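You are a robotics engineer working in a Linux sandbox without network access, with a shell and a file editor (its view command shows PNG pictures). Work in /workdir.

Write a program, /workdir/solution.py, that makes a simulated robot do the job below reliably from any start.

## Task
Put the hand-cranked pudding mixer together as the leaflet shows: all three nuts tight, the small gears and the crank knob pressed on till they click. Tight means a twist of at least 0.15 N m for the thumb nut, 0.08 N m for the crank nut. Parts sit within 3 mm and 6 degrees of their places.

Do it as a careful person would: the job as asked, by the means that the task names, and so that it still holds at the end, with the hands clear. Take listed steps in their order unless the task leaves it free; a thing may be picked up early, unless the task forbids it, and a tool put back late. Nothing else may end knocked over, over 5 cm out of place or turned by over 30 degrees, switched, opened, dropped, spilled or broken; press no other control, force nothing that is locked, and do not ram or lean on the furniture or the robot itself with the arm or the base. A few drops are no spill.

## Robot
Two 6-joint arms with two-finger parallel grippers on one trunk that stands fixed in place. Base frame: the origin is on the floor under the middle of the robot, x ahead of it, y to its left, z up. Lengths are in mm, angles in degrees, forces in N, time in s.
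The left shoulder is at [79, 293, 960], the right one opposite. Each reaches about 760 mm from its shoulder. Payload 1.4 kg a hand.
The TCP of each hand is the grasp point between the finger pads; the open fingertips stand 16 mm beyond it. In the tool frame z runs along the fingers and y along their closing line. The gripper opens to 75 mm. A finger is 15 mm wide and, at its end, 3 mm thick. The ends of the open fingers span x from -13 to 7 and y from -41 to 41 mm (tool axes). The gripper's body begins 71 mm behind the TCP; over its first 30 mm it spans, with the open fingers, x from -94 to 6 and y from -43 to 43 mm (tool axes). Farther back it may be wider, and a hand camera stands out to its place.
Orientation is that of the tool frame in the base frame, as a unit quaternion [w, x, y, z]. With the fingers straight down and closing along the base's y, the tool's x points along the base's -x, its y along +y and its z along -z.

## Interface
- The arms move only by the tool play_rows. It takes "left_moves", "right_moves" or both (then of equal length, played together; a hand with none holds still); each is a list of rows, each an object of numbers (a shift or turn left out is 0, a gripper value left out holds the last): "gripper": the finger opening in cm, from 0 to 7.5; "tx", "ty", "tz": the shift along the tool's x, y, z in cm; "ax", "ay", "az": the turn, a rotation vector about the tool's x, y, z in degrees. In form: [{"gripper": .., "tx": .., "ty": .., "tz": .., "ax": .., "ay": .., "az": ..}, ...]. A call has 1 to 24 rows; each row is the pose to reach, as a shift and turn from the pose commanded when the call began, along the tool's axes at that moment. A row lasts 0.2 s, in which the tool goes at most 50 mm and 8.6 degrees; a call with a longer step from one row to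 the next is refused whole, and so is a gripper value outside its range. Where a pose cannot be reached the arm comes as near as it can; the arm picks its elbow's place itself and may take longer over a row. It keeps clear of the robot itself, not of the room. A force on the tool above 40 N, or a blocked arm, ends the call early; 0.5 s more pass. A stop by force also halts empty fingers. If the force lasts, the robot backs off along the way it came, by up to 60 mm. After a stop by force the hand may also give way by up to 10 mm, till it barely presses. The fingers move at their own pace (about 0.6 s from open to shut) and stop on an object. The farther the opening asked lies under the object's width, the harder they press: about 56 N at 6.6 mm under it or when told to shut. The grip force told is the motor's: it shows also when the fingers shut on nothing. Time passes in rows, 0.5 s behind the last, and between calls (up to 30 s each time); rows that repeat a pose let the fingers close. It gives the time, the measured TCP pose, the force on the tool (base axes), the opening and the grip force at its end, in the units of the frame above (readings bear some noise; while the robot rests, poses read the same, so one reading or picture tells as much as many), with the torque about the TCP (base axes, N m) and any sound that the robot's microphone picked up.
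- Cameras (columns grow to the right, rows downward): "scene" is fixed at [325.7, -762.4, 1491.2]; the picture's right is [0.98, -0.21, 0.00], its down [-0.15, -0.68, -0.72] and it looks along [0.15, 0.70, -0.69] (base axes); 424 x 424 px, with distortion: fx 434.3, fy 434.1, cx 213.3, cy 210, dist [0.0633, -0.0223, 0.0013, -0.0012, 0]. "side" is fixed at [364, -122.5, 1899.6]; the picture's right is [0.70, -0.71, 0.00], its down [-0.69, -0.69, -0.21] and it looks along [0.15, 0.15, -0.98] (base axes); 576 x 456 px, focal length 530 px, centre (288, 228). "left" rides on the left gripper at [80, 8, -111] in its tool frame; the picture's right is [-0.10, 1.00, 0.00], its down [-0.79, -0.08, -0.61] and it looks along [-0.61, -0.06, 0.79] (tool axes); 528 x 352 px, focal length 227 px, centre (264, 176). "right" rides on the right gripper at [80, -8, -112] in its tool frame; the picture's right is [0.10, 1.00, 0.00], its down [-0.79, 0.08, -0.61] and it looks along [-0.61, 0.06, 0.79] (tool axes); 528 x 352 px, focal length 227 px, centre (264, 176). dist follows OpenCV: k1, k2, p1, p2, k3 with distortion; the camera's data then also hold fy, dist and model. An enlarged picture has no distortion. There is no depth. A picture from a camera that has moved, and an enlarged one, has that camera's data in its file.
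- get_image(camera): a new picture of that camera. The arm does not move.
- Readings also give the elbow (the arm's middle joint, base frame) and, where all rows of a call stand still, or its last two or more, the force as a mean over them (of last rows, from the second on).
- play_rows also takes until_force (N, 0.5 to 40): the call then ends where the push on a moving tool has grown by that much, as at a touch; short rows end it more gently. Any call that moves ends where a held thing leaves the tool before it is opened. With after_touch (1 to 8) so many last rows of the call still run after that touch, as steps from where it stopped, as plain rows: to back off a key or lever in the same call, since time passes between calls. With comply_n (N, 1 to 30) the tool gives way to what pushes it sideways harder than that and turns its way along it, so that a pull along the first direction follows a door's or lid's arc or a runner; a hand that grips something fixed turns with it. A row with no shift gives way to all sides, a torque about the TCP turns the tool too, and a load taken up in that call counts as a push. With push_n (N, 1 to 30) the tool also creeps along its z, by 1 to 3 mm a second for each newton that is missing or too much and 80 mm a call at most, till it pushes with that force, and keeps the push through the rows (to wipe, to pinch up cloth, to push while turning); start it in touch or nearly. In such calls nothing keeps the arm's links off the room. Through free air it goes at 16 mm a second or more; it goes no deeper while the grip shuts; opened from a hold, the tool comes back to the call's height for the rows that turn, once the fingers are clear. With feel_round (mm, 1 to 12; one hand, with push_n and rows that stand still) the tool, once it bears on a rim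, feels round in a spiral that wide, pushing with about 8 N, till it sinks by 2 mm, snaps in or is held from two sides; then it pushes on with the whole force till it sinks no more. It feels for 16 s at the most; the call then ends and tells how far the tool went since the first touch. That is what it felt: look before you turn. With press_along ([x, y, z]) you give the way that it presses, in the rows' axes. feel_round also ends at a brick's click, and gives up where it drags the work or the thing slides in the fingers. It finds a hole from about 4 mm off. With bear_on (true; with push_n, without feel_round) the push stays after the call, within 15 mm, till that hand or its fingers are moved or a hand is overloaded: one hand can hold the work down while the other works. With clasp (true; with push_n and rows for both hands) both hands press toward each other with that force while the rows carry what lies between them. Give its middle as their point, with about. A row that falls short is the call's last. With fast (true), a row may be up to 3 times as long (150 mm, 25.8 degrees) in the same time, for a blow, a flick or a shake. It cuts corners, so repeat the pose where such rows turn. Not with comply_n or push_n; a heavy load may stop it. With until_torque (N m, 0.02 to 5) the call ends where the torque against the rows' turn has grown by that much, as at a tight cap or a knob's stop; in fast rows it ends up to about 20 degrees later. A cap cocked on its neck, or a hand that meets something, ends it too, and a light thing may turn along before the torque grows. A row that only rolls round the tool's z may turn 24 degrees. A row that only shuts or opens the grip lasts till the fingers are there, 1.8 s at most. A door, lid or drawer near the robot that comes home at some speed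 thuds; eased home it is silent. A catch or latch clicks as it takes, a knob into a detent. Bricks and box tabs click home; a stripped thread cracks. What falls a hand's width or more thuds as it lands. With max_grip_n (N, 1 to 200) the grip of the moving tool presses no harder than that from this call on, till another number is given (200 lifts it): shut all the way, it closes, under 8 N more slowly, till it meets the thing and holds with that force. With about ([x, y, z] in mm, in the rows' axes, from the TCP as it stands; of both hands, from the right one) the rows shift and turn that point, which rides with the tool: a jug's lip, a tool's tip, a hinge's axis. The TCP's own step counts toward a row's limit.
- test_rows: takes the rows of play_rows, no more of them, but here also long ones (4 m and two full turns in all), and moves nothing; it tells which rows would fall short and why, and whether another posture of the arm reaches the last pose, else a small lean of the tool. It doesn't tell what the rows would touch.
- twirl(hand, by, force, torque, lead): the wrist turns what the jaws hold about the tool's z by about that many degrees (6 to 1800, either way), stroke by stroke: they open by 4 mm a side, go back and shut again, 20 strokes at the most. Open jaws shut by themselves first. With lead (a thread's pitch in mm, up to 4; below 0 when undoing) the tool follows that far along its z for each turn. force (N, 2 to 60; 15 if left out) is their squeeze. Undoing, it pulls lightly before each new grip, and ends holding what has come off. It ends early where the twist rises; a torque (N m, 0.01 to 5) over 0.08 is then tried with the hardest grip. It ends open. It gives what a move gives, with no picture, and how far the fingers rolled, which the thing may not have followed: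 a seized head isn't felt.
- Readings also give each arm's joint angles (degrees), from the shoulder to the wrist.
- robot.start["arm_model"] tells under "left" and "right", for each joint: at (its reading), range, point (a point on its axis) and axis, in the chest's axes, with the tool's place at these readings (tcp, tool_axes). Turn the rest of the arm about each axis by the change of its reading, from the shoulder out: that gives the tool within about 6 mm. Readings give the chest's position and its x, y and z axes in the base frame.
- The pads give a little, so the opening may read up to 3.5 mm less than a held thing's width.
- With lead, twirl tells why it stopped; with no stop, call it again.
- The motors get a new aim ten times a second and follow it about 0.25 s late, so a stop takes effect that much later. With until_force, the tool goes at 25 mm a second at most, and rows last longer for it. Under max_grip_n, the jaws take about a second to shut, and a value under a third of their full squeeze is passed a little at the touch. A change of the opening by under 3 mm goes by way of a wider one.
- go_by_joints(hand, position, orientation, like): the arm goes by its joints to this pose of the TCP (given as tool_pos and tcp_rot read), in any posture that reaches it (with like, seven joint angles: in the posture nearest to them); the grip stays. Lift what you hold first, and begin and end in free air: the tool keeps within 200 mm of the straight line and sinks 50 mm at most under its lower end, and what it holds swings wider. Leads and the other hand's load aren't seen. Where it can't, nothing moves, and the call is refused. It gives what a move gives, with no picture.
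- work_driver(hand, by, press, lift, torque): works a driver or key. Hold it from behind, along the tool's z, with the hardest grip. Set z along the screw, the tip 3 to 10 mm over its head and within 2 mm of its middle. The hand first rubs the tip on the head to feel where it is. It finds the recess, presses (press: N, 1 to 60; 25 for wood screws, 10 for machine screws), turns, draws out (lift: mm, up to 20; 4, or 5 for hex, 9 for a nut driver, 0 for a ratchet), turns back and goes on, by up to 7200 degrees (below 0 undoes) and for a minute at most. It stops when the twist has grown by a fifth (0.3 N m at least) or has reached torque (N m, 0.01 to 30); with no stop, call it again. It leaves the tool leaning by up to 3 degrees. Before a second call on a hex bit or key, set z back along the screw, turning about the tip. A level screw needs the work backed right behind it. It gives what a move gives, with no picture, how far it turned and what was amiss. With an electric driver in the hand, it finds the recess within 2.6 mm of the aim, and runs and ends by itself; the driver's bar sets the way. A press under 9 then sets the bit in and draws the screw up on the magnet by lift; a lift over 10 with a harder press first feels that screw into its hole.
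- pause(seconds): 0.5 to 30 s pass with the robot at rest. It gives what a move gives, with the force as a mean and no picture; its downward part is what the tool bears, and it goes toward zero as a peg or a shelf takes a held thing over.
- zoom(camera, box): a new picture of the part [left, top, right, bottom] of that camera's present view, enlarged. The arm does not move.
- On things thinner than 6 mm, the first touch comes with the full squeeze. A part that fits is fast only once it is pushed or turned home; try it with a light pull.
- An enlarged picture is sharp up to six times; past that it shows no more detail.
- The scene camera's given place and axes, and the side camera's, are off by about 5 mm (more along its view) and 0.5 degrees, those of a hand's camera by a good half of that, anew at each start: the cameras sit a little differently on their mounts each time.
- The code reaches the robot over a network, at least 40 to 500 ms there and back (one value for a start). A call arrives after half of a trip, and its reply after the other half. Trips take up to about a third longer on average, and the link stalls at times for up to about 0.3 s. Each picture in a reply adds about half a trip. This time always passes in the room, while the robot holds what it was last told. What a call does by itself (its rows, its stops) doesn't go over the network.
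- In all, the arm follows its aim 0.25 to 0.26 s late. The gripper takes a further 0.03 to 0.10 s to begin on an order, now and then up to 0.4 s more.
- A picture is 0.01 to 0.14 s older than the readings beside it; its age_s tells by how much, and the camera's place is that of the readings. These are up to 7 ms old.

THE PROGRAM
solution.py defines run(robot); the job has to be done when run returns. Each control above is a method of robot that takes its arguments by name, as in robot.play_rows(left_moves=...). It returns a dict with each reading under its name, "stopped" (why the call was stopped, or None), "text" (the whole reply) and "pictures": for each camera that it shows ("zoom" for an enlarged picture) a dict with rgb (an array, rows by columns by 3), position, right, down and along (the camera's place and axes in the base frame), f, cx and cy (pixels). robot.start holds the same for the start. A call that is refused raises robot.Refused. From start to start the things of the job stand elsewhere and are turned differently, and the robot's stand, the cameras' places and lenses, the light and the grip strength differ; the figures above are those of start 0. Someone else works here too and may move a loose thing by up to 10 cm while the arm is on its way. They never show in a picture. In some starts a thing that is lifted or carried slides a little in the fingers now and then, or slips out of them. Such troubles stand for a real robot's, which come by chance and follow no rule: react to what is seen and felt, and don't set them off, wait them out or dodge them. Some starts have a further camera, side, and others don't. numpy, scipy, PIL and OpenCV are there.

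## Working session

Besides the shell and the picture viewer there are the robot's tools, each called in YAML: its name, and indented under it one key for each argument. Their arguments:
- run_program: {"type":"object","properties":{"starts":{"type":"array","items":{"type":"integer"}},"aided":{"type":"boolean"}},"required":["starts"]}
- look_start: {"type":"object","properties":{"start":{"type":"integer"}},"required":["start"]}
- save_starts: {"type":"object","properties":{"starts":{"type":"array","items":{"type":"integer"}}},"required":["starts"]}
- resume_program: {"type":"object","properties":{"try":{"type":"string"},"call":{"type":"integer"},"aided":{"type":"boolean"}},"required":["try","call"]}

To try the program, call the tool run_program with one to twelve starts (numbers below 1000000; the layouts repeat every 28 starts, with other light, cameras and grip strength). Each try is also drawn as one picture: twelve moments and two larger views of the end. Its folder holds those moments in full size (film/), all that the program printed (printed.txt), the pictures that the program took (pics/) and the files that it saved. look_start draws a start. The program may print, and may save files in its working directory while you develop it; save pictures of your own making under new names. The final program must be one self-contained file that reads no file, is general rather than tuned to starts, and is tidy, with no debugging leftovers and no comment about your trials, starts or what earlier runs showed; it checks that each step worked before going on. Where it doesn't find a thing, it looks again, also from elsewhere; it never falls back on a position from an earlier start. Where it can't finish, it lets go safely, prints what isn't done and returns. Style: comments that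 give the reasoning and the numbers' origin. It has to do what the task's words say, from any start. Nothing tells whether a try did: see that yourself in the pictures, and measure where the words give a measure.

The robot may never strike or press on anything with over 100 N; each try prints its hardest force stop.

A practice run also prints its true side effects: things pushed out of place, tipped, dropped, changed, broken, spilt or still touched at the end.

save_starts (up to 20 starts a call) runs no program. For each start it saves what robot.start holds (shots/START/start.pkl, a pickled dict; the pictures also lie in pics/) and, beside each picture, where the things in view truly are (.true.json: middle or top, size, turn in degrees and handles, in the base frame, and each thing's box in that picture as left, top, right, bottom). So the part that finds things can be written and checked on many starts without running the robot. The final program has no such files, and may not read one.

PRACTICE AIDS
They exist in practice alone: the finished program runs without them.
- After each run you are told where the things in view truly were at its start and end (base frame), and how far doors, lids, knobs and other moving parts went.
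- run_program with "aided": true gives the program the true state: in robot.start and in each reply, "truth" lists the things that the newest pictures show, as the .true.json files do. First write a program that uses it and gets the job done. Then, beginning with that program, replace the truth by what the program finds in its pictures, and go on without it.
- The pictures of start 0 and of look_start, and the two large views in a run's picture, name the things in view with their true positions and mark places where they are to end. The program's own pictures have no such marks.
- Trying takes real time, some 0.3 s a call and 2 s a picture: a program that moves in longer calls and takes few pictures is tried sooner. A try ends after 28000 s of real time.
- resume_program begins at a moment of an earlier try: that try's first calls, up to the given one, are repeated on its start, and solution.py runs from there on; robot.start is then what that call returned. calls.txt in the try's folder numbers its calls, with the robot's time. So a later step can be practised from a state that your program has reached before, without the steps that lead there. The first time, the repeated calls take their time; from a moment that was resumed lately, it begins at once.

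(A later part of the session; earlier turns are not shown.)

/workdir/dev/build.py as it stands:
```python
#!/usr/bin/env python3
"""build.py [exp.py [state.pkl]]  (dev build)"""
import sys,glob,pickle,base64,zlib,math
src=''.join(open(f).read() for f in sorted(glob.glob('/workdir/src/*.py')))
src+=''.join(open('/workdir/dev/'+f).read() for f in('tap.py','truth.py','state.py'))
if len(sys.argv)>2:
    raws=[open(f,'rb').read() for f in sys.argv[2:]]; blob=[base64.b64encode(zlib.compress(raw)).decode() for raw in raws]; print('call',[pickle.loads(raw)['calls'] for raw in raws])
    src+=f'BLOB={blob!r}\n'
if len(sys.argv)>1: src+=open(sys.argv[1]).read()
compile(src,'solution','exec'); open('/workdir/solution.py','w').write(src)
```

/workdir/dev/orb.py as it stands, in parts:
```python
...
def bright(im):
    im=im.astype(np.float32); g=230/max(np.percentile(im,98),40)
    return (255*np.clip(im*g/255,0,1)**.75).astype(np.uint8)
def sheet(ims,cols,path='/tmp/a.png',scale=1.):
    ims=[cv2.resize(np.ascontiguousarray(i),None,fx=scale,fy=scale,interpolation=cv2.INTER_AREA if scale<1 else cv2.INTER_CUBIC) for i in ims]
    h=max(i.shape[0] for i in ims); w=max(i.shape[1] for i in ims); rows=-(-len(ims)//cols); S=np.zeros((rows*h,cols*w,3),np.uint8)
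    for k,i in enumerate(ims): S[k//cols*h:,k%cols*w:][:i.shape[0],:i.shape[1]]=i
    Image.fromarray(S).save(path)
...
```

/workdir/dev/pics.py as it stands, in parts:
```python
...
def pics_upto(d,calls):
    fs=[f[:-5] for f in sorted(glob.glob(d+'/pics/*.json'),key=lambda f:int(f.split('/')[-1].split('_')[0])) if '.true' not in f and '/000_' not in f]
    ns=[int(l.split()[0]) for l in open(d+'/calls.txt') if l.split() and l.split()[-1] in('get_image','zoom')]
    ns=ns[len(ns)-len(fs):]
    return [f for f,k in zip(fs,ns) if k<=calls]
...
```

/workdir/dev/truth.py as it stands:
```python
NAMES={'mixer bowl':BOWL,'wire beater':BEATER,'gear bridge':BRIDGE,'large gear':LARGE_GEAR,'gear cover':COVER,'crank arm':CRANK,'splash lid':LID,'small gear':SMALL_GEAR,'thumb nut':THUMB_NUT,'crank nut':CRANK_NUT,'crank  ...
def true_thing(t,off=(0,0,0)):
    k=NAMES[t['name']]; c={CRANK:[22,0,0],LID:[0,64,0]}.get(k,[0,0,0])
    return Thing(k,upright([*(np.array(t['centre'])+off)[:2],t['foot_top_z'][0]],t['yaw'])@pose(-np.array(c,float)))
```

View /workdir/runs/044_start20/film.png

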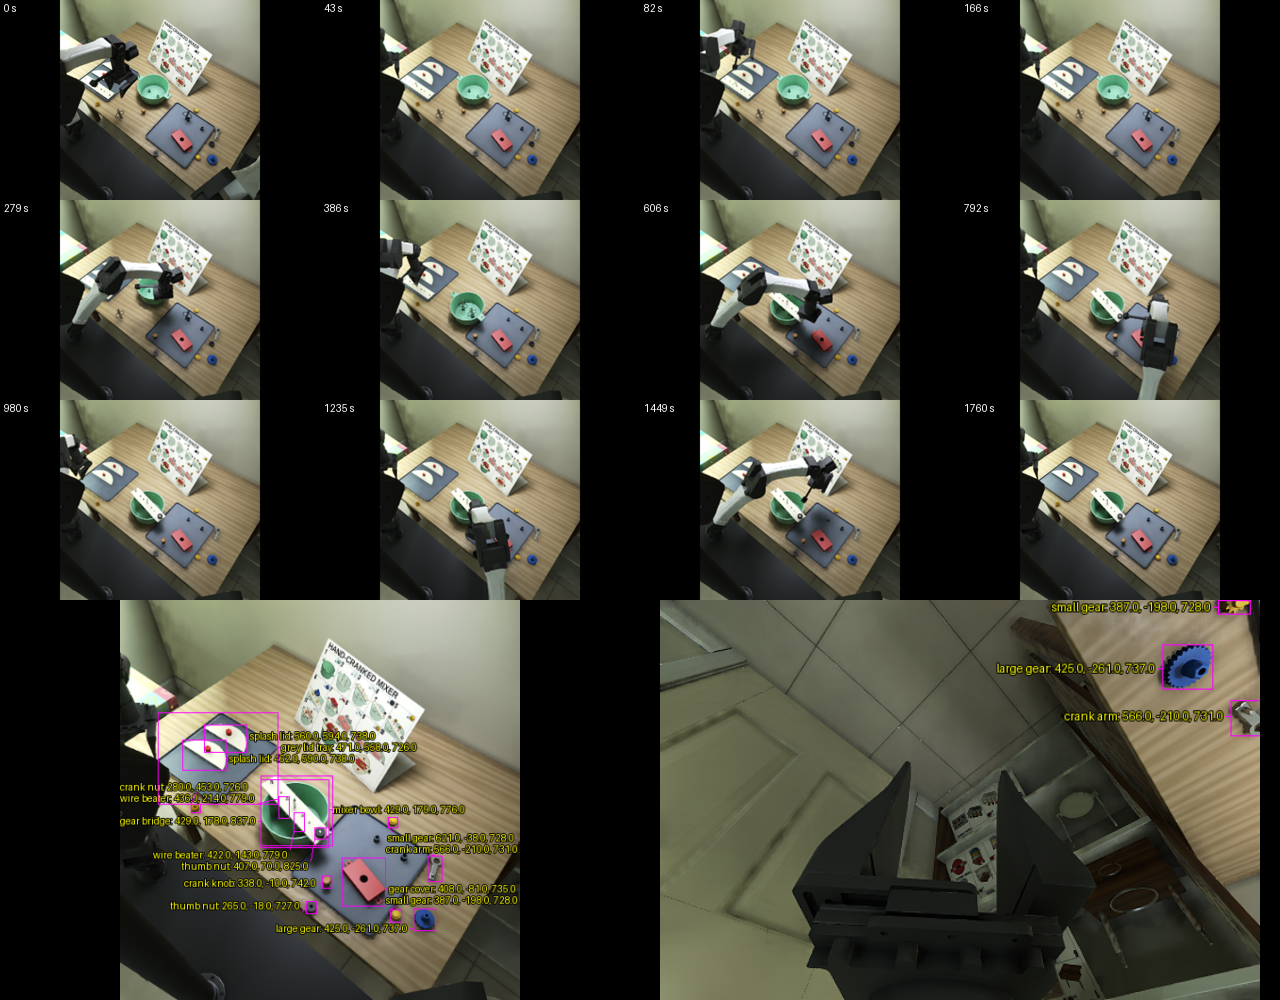

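```bash
cd /workdir; python3 dev/build.py >/dev/null; cat > /tmp/v1.py <<'E'
exec(open('/workdir/dev/pics.py').read())
d='/workdir/runs/044_start20'
fs=pics_upto(d,444)
ims=[]
for f in fs[-12:]:
    im=np.array(Image.open(f+'.png').convert('RGB')); print(f, im.shape)
    ims.append(cv2.resize(im,(450,int(450*im.shape[0]/im.shape[1]))))
sheet(ims,4)
E
OMP_NUM_THREADS=1 timeout 200 python3 /tmp/v1.py; cat dev/lib.py | head -30; cat src/30_view.py
```

```text
/workdir/runs/044_start20/pics/447_left (352, 528, 3)
/workdir/runs/044_start20/pics/448_zoom (352, 528, 3)
/workdir/runs/044_start20/pics/456_left (352, 528, 3)
/workdir/runs/044_start20/pics/457_zoom (352, 528, 3)
/workdir/runs/044_start20/pics/465_left (352, 528, 3)
/workdir/runs/044_start20/pics/466_zoom (352, 528, 3)
/workdir/runs/044_start20/pics/473_left (352, 528, 3)
/workdir/runs/044_start20/pics/474_zoom (352, 528, 3)
/workdir/runs/044_start20/pics/482_left (352, 528, 3)
/workdir/runs/044_start20/pics/483_zoom (352, 528, 3)
/workdir/runs/044_start20/pics/488_left (352, 528, 3)
/workdir/runs/044_start20/pics/489_zoom (352, 528, 3)
import glob, pickle, json, sys, os
_src=''.join(open(f).read() for f in sorted(glob.glob('/workdir/src/*.py')))
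exec(compile(_src,'src','exec'))
from PIL import Image, ImageDraw
sys.path.insert(0,'/workdir/dev')
from mont import mont
def draw(view,items,up=1,things=(),gain=1.0):
    im=np.clip(view.rgb*float(gain),0,255).astype(np.uint8)
    im=cv2.resize(im,None,fx=up,fy=up,interpolation=cv2.INTER_CUBIC)
    for k,(shape,T) in enumerate(items):
        p,t,w=view.outline(shape,T,list(things)+[i for j,i in enumerate(items) if j!=k])
        if len(p)==0: continue
        for u in (view.pixels(apply(T,p))+.5)*up-.5:
            cv2.circle(im,(int(round(u[0]*16)),int(round(u[1]*16))),8*(up>1)+4,[(255,0,255),(255,255,0),(0,255,255)][k%3],-1,cv2.LINE_AA,4)
    return im
def quat_pose(p,q): return pose(p,Rotation.from_quat([q[1],q[2],q[3],q[0]]).as_matrix())
def topview(view,T,z,ext,res,gain=1.):
    xs=np.arange(ext[0],ext[1],res); ys=np.arange(ext[3],ext[2],-res)
    X,Y=np.meshgrid(xs,ys); P=apply(T,np.stack([X,Y,0*X+z],-1))
    return np.clip(sample(view.rgb,view.pixels(P))*float(gain),0,255).astype(np.uint8)
# ======================================================================================
# Pictures, and fitting shapes to their edges
# ======================================================================================

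def sample(image, pixels):
    grid = np.asarray(pixels, np.float32).reshape(len(pixels), -1, 2)
    values = cv2.remap(image, grid, None, cv2.INTER_LINEAR, borderMode=cv2.BORDER_REPLICATE)
    return values.reshape(np.shape(pixels)[:-1] + image.shape[2:])


def brightness(colours):
    return (colours[..., 0] + colours[..., 1] + colours[..., 2]) / 3


class View:
    """A picture with the pose T of its camera (x right, y down, z along the view)."""

    def __init__(self, picture, T=None, cover=()):
        self.rgb = np.asarray(picture["rgb"])
        self.size = np.array(self.rgb.shape[1::-1])
        self.f = float(picture["f"])
        self.centre = np.array([picture["cx"], picture["cy"]]) - 0.5     # pixel middles
        if picture.get("dist") is not None:
            lens = np.array([[self.f, 0, self.centre[0]], [0, self.f, self.centre[1]], [0, 0, 1]])
            self.rgb = cv2.undistort(self.rgb, lens, np.array(picture["dist"], float))
        self.told = camera_pose(picture)
        self.T = self.told if T is None else T
        self.cover = list(cover)        # (shape, pose in the camera's frame): the own hand
        self.free = None                # if given: 1 for the pixels that no known thing explains

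    @property
    def eye(self):
        return self.T[:3, 3]

    def moved(self, T):
        """The same picture, taken as from another pose, with nothing known to hide it."""
        view = copy.copy(self)
        view.T, view.cover = T, []
        return view

    def without(self, things, decks=()):
        """The same view, with the hand and the (shape, pose) things blotted out of its grain. The
        decks stay as they are, since parts may lie on them."""
        view = copy.copy(self)
        view.free = np.ones(self.rgb.shape[:2], np.uint8)
        things = [(shape, self.T @ T) for shape, T in self.cover] + list(things)
        patches = [(apply(T, corners), 0) for shape, T in things for corners in shape.hulls]
        patches += [(deck, 1) for deck in decks]
        for corners, free in sorted(patches, key=lambda patch: patch[0][:, 2].max() + patch[1]):
            if self.local(corners)[:, 2].min() > 20:
                outline = cv2.convexHull(self.pixels(corners).round().astype(np.int32))
                cv2.fillConvexPoly(view.free, outline, free)
                cv2.polylines(view.free, [outline], True, 0, 9)     # allows for 3 mm of error
        return view

    def frame(self, points, margin):
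        """A box to enlarge that holds the points; six times is the most that gains detail."""
        pixels = self.pixels(points)
        low, high = pixels.min(0), pixels.max(0)
        share = ((high - low + 2 * margin * self.scale(np.mean(points, 0))) / self.size).max()
        size = np.round(self.size * np.clip(share, 1 / 6, 1))
        corner = np.clip(np.round((low + high - size) / 2), 0, self.size - size)
        return np.r_[corner, corner + size].astype(int).tolist()

    def local(self, points):
        return (points - self.eye) @ self.T[:3, :3]

    def pixels(self, points):
        local = self.local(np.asarray(points, float))
        return self.f * local[..., :2] / np.maximum(local[..., 2:], 1.0) + self.centre

    def scale(self, point):
        """Pixels to the mm at that point."""
        return self.f / max(self.local(np.asarray(point, float))[2], 40.0)

    def frames(self, points):
        """Which points are in the picture, by 3 pixels or more."""
        u, v = self.pixels(points).T
        return (u > 3) & (u < self.size[0] - 4) & (v > 3) & (v < self.size[1] - 4) & (self.local(points)[:, 2] > 20)

    def shows(self, points, things=()):
        """Which points are in the picture and not behind the hand or the (shape, pose) things."""
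        shown = self.frames(points)
        blockers = [(shape, self.T @ T, 1.2) for shape, T in self.cover]
        for shape, T, grow in blockers + [(shape, T, 0.0) for shape, T in things]:
            back = inv(T)
            shown[shown] = ~shape.hides(apply(back, self.eye), apply(back, points[shown]), grow)
        return shown

    # Only the latest results are kept: for all the views of a search they would fill half a gigabyte.
    @functools.lru_cache(8)
    def blurred(self, sigma):
        return cv2.GaussianBlur(self.rgb.astype(np.float32), (0, 0), sigma)

    @functools.lru_cache(8)
    def grain(self, sigma=0):
        """Edge strength times (cos, sin) of twice the edge's angle, spread by `sigma` pixels.

        Clutter averages out to nothing in such a map, while an outline adds up."""
        if sigma:
            return cv2.GaussianBlur(self.grain(), (0, 0), sigma) * math.hypot(1, sigma / 1.4)
        image = self.blurred(0.8)
        gx, gy = (cv2.Sobel(image, cv2.CV_32F, *d, scale=0.25) for d in ((1, 0), (0, 1)))
        level = (brightness(image) + 25) ** 2 / 3
        parts = np.dstack([brightness(gx * gx - gy * gy) / level, 2 * brightness(gx * gy) / level])
        return parts * ((1 if self.free is None else self.free) / (lengths(parts) + 0.15 ** 2))[..., None]

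    def agreement(self, edges, poses, blur, most=160):
        """For each pose: how well the picture's grain follows the edges (own frame), within `blur` mm.
        With several columns of weights, there is a score for each."""
        if len(edges[0]) < 8 or not len(poses):
            return np.zeros(len(poses))
        if len(edges[0]) > most:
            edges = [part[np.linspace(0, len(part) - 1, most).astype(int)] for part in edges]
        points, tangents, weights = (np.asarray(part, np.float32) for part in edges)
        local = (inv(self.T)[:3] @ poses).astype(np.float32).transpose(1, 0, 2)
        sigma = min(max(blur * self.f / max(float(local[2, :, 3].mean()), 40), 1), 24)
        image = self.grain(round(1.4 ** round(math.log(sigma, 1.4))))       # a few widths serve for all
        scores = []
        for first in range(0, len(poses), 200):     # in batches that fit the processor's cache
            turns, shifts = local[:, first:first + 200, :3], local[:, first:first + 200, 3:]
            (x, y, z), (dx, dy, dz) = turns @ points.T + shifts, turns @ tangents.T
            z = np.maximum(z, 20)
            x, y = x / z, y / z
            dx, dy = dx - x * dz, dy - y * dz
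            u, v = self.f * x + float(self.centre[0]), self.f * y + float(self.centre[1])
            grain = cv2.remap(image, u, v, cv2.INTER_LINEAR)
            xx, yy = dx * dx, dy * dy
            match = (grain[..., 0] * (yy - xx) - grain[..., 1] * 2 * dx * dy) / (xx + yy + 1e-9)
            scores.append(np.minimum(match, 1) @ weights)
        return np.concatenate(scores) / (weights.sum(0) + 1e-9)

    def outline(self, shape, T, things=()):
        """The shape's visible edge samples (own frame): points, tangents, weights."""
        points, tangents, weights = shape.edges(apply(inv(T), self.eye))
        shown = self.shows(apply(T, points), [(shape, T), *things])
        return points[shown], tangents[shown], weights[shown]

    def across(self, points, tangents):
        """Pixels of edge points, and unit vectors across the edge there."""
        pixels = self.pixels(points)
        along = unit(self.pixels(points + 0.1 * tangents) - pixels)
        return pixels, np.stack([-along[..., 1], along[..., 0]], -1)

    def steps_near(self, pixels, normals, reach, keep=4):
        """The strongest colour steps within `reach` pixels across each edge sample.

        Returns their offsets in pixels and their strengths (0 to 1). Strength is contrast
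        relative to the brightness there, so that shade and sunlight count alike."""
        stride = max(1, round(reach / 14))
        offsets = np.arange(-math.ceil(reach / stride) - 2, math.ceil(reach / stride) + 3) * stride
        line = pixels[:, None] + offsets[:, None] * normals[:, None]
        along = np.stack([normals[:, 1], -normals[:, 0]], 1)[:, None] * 1.5 * stride
        image = self.blurred(0.7 * stride)
        before, middle, after = (sample(image, line + k * along) for k in (-1, 0, 1))
        profile = (before + middle + after) / 3
        slope = lengths(profile[:, 2:] - profile[:, :-2])
        askew = lengths(after - before)[:, 1:-1] / 1.5
        contrast = np.maximum(slope - askew, 0) / (brightness(profile[:, 1:-1]) + 25)
        left, peak, right = slope[:, :-2], slope[:, 1:-1], slope[:, 2:]
        strength = contrast[:, 1:-1] ** 2 / (contrast[:, 1:-1] ** 2 + 0.12 ** 2)
        strength *= (peak >= left) & (peak > right)
        place = offsets[2:-2] + stride * (right - left) / (2 * np.maximum(2 * peak - left - right, 1e-3))
        best = np.argsort(-strength, 1)[:, :keep]
        return np.take_along_axis(place, best, 1), np.take_along_axis(strength, best, 1)


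def camera_pose(picture):
    axes = np.c_[picture["right"], picture["down"], picture["along"]]
    return pose(picture["position"], Rotation.from_matrix(axes).as_matrix())


class Fit:
    """A fitted pose T, the share `score` of its visible edges that the pictures bear out, that share among the
    edges of the `weakest` direction, their length `seen` in mm, and the information matrix `info` of T."""

    def __init__(self, T, score=0.0, weakest=0.0, seen=0.0, info=None):
        self.T, self.score, self.weakest, self.seen = T, score, weakest, seen
        self.info = np.zeros((6, 6)) if info is None else info


def edge_terms(view, shape, T, things, reach):
    """For the visible samples: how each moves across its edge per step of T (pixels), the
    picture's steps near it, their strengths, the sample's weight and normal, and pixels to the mm."""
    points, tangents, weights = view.outline(shape, T, things)
    if len(points) < 4:
        return None
    points = apply(T, points)
    pixels, normals = view.across(points, tangents @ T[:3, :3].T)
    local = view.local(points)
    scale = view.f / local[:, 2]
    sway = np.c_[normals, -(normals * local[:, :2]).sum(1) / local[:, 2]] * scale[:, None]
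    sway = sway @ view.T[:3, :3].T
    rows = np.c_[sway, np.radians(np.cross(points - T[:3, 3], sway))]
    offsets, strengths = view.steps_near(pixels, normals, max(3.0, reach * np.median(scale)))
    return rows, offsets, strengths, weights, normals, scale


def fit(views, shape, T, spread, things=(), reach=2.0, anchor=None):
    """Draw the shape from pose T onto the edges in the views.

    `spread` holds six standard deviations round `anchor` (T if left out); `reach` is how far
    in mm the edges may lie from where T puts them."""
    prior = np.diag(np.asarray(spread, float) ** -2)
    anchor = T if anchor is None else anchor
    reaches = [reach]
    while reaches[-1] > 0.7:
        reaches.append(reaches[-1] / 2.2)
    for reach in reaches + reaches[-1:]:
        terms = [t for t in (edge_terms(v, shape, T, things, reach) for v in views) if t]
        if not terms:
            return Fit(T)
        rows, offsets, strengths, weights, normals, scale = map(np.concatenate, zip(*terms))
        step, pull = np.zeros(6), gap(anchor, T)
        for width in (0.6, 0.5, 0.4, 0.3, 0.3, 0.3):
            # Each sample is shared among its steps by their nearness; 0.15 stands for "none".
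            sigma = np.maximum(width * reach * scale, 0.7)
            miss = offsets - (rows @ step)[:, None]
            like = strengths * np.exp(-0.5 * (miss / sigma[:, None]) ** 2)
            share = like / (like.sum(1, keepdims=True) + 0.15) * (weights / sigma ** 2)[:, None]
            info = rows.T @ (rows * share.sum(1)[:, None])
            step = np.linalg.solve(info + prior, rows.T @ (share * offsets).sum(1) + prior @ pull)
        T = nudged(T, step)
    miss = (offsets - (rows @ step)[:, None]) / np.maximum(0.3 * scale, 0.9)[:, None]
    borne = (strengths * np.exp(-0.5 * miss ** 2)).max(1)
    dealt = weights[:, None] * (normals @ ring(1, 16).T) ** 8
    return Fit(T, float(borne @ weights / weights.sum()), float((borne @ dealt / (dealt.sum(0) + 1e-9)).min()),
               weights.sum() * shape.pitch, info)


def poses_at(xs, ys, zs, yaws):
    """Upright poses on a grid."""
    x, y, z, yaw = (part.ravel() for part in np.meshgrid(xs, ys, zs, np.radians(yaws)))
    poses = np.tile(np.eye(4), (len(x), 1, 1))
    poses[:, :3, 3] = np.c_[x, y, z]
    poses[:, 0, 0], poses[:, 1, 0] = np.cos(yaw), np.sin(yaw)
    poses[:, 1, 1], poses[:, 0, 1] = np.cos(yaw), -np.sin(yaw)
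    return poses


def peaks(poses, scores, count, apart):
    """The best poses that lie at least `apart` mm from each other, with their scores."""
    found, scores = [], scores.copy()
    while len(found) < count and len(scores) and scores.max() > 0:
        best = scores.argmax()
        found.append((poses[best], scores[best]))
        scores[lengths(poses[:, :3, 3] - poses[best, :3, 3]) < apart] = 0
    return found
```

View /tmp/a.png

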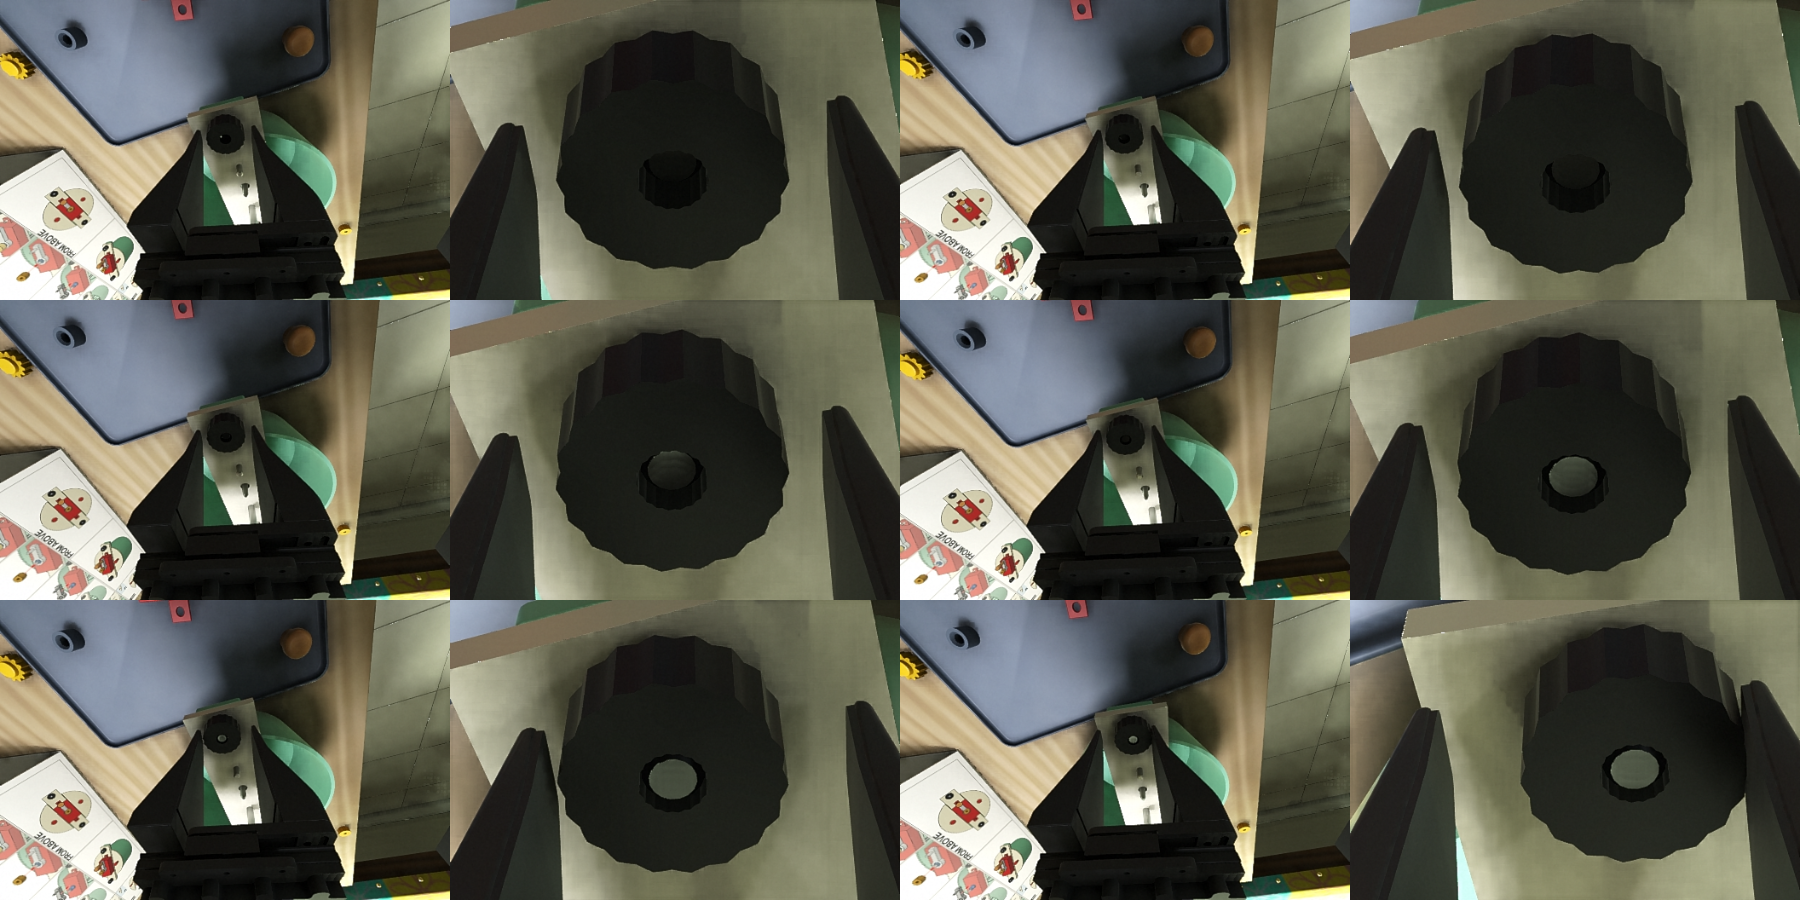

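```bash
cd /workdir; awk '{printf "%s%s ", ($1%10==0?$1":":""), substr($4,1,1)} END{print ""}' runs/044_start24/calls.txt | fold -w 220; grep -h "^mixer" runs/043_start*/debug.txt | awk '{print $2, int($3*20)/20}' | sort | uniq -c
```

```text
p p g g p g z p p 10:g z p p g z p p g z 20:p p g z p p g z p p 30:p g z p p g z p p g 40:z p p g z p p g z p 50:p g z p p z z p z z 60:p z z p z z p z z p 70:z z p z z p z z p p 80:z z p z z p z z p z 90:z p z z p z z p
 z z 100:p z z p z z p z z p 110:z z p z z p p z p p 120:z p p z p p p p p p 130:z p p z p p z p p z 140:p p p p p p z p p p 150:z p p p p z p z z p 160:z z p z z p z p z p 170:p z p p z p p z p p 180:p p p p p z p p p z
 190:p p z p p z p p p p 200:p p z p p g p p p p 210:p p p p z p p z p p 220:z p p z p p p g z p 230:p p p g z p p g z p 240:p g z p g z p g z p 250:p g z p p z p p z p 260:p p z p p p p g z p 270:p p p g z p p g z p 280
:p g z p g z p g z p 290:p g z p p p z p p z 300:p p z p p p g z p p 310:p g z p p g z p p g 320:z p g z p g z p p g 330:z p p p z p p z p p 340:z p p p g z p p g z 350:p p g z p g z p p g 360:z p p g z p p p p p 370:p p
 g z p p p p p p 380:g z p p p p p p g z 390:p p p p p p g z p p 400:p p p p g z p p p p 410:p p g z p p p p p p 420:g z p p p p p p g z 430:p p p p p p g z p p 440:p p p p g z p p p p 450:g z p p p p g z p p 460:p z p p
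 z p p p z p 470:p p g z p p g z p p 480:g z p g z p p g z p 490:p p p g z p p p p p 500:p p g z p p p p p p 510:g z p p p p p p g z 520:p p p p p p g z p p 530:p p p p g z p p p p 540:p p g z p p p p p p 550:g z p p p p
 p p g z 560:p p p p p p g z p p 570:p p p p g z p p p p 580:g z p p p p g z p p 590:p p g z p p p p z p 600:p z p p z p p p p g 610:z p p g z p p g z p 620:p g z p p g z p p z 630:p p z p p p z p p p 640:g z p p g z p p
 g z 650:p g z p p p g z p p 660:z p p p p p p p p z 670:p z z p z z p z z p 680:z p z p z p z p z p 690:z p p p p z p p g p 700:p p p p p p p p z p 710:p p z p p p p p z p 720:z z p z z p z z p z 730:p z p z p z p z p z
 740:p z z p z z p z z p 750:z p z p z p z p p z 760:p z p z p p z p p p 770:z z p z z p z z p z 780:z p z z p z z p z z 790:p z z p p z z p z z 800:p z z p z z p z z p 810:z z p z z p z z p z 820:z p z z p z z p z z 830
:p p z p z p z p z p 840:z p z p z z p z z p 850:z z p z z p z z p z 860:z p z z p z z p p z 870:z p z z p z z p z z 880:p z z p z z p z z p 890:z z p z z p z z p z 900:z p z z p p z p z p 910:p z p p z p z p p z 920:p z
 p p z z p z z p 930:z z p z z p z z p z 940:z p z z p z z p p z 950:z p z z p z z p z z 960:p z z p z z p z z p 970:z z p z z p z z p z 980:z p z z p z p z p p 990:z p p z p z p p z p 1000:z p p p p p z p z z 1010:p z z
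 p z z p z z p 1020:z z p z z p z z p z 1030:z p p z z p z z p z 1040:z p z z p z z p z z 1050:p z z p z z p z z p 1060:z z p z z p z z p p 1070:z p z p z p z p z p 1080:z p z z p z z p z z 1090:p z z p z z p z z p 1100:
z z p z z p p z z p 1110:z z p z z p z z p z 1120:z p z z p z z p z z 1130:p z z p z z p z z p 1140:z z p p p z p z p z 1150:p z p p z p p z p z 1160:p p z z p z z p z z 1170:p z z p z z p z z p 1180:z z p z z p p z z p 
1190:z z p z z p z z p z 1200:z p z z p z z p z z 1210:p z z p z z p z z p 1220:z z p p z p z p p z 1230:p z p p z p p z p z 1240:p p p p 
      1 0 0.1
      1 0 0.2
      1 0 0.3
      4 0 0.4
     12 0 0.45
     56 0 0.5
    147 0 0.55
    191 0 0.6
    283 0 0.65
    193 0 0.7
    133 0 0.75
     59 0 0.8
      1 0 0.85
      1 0 0.9
      1 12 0.4
      1 12 0.45
     12 12 0.5
     17 12 0.55
     12 12 0.6
      7 12 0.65
      5 12 0.7
      4 12 0.75
      1 12 0.8
```

View /workdir/runs/044_start24/film.png

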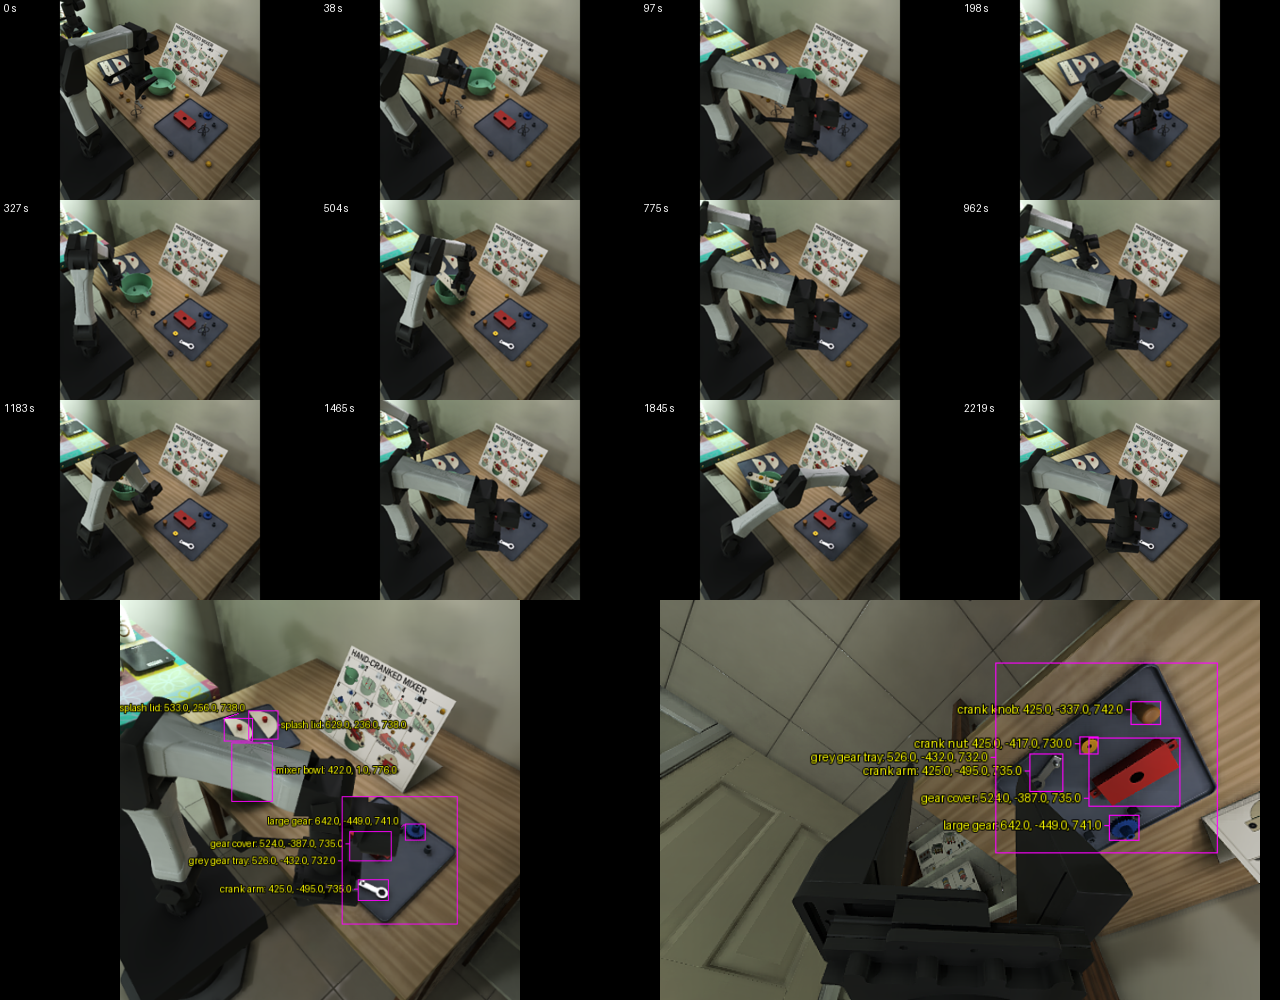

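```bash
cd /workdir; cat > /tmp/v1.py <<'E'
exec(open('/workdir/dev/pics.py').read())
d='/workdir/runs/044_start24'
fs=pics_upto(d,660)
ims=[]
for f in fs[-11:]+pics_upto(d,698)[-1:]:
    im=np.array(Image.open(f+'.png').convert('RGB')); print(f, im.shape)
    ims.append(cv2.resize(bright(im),(450,int(450*im.shape[0]/im.shape[1]))))
sheet(ims,4)
E
OMP_NUM_THREADS=1 timeout 200 python3 /tmp/v1.py; sed -n 636,672p runs/044_start24/calls.txt
```

```text
/workdir/runs/044_start24/pics/692_right (352, 528, 3)
/workdir/runs/044_start24/pics/693_zoom (352, 528, 3)
/workdir/runs/044_start24/pics/697_right (352, 528, 3)
/workdir/runs/044_start24/pics/698_zoom (352, 528, 3)
/workdir/runs/044_start24/pics/701_right (352, 528, 3)
/workdir/runs/044_start24/pics/702_zoom (352, 528, 3)
/workdir/runs/044_start24/pics/704_right (352, 528, 3)
/workdir/runs/044_start24/pics/705_zoom (352, 528, 3)
/workdir/runs/044_start24/pics/709_right (352, 528, 3)
/workdir/runs/044_start24/pics/710_zoom (352, 528, 3)
/workdir/runs/044_start24/pics/713_zoom (352, 528, 3)
/workdir/runs/044_start24/pics/752_right (352, 528, 3)
636 1055.2 s zoom
637 1059.8 s play_rows
638 1061.2 s play_rows
639 1062.6 s play_rows
640 1062.7 s get_image
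641 1062.9 s zoom
642 1064.7 s play_rows
643 1066.1 s play_rows
644 1066.2 s get_image
645 1066.3 s zoom
646 1068.1 s play_rows
647 1070.0 s play_rows
648 1070.0 s get_image
649 1070.2 s zoom
650 1072.2 s play_rows
651 1072.3 s get_image
652 1072.5 s zoom
653 1074.5 s play_rows
654 1076.3 s play_rows
655 1077.7 s play_rows
656 1077.8 s get_image
657 1077.9 s zoom
658 1079.8 s pause
659 1080.8 s play_rows
660 1080.9 s zoom
661 1085.7 s pause
662 1086.5 s play_rows
663 1087.6 s play_rows
664 1089.2 s play_rows
665 1090.3 s pause
666 1091.5 s play_rows
667 1092.9 s play_rows
668 1095.7 s play_rows
669 1095.8 s zoom
670 1098.1 s play_rows
671 1098.2 s zoom
672 1098.3 s zoom
```

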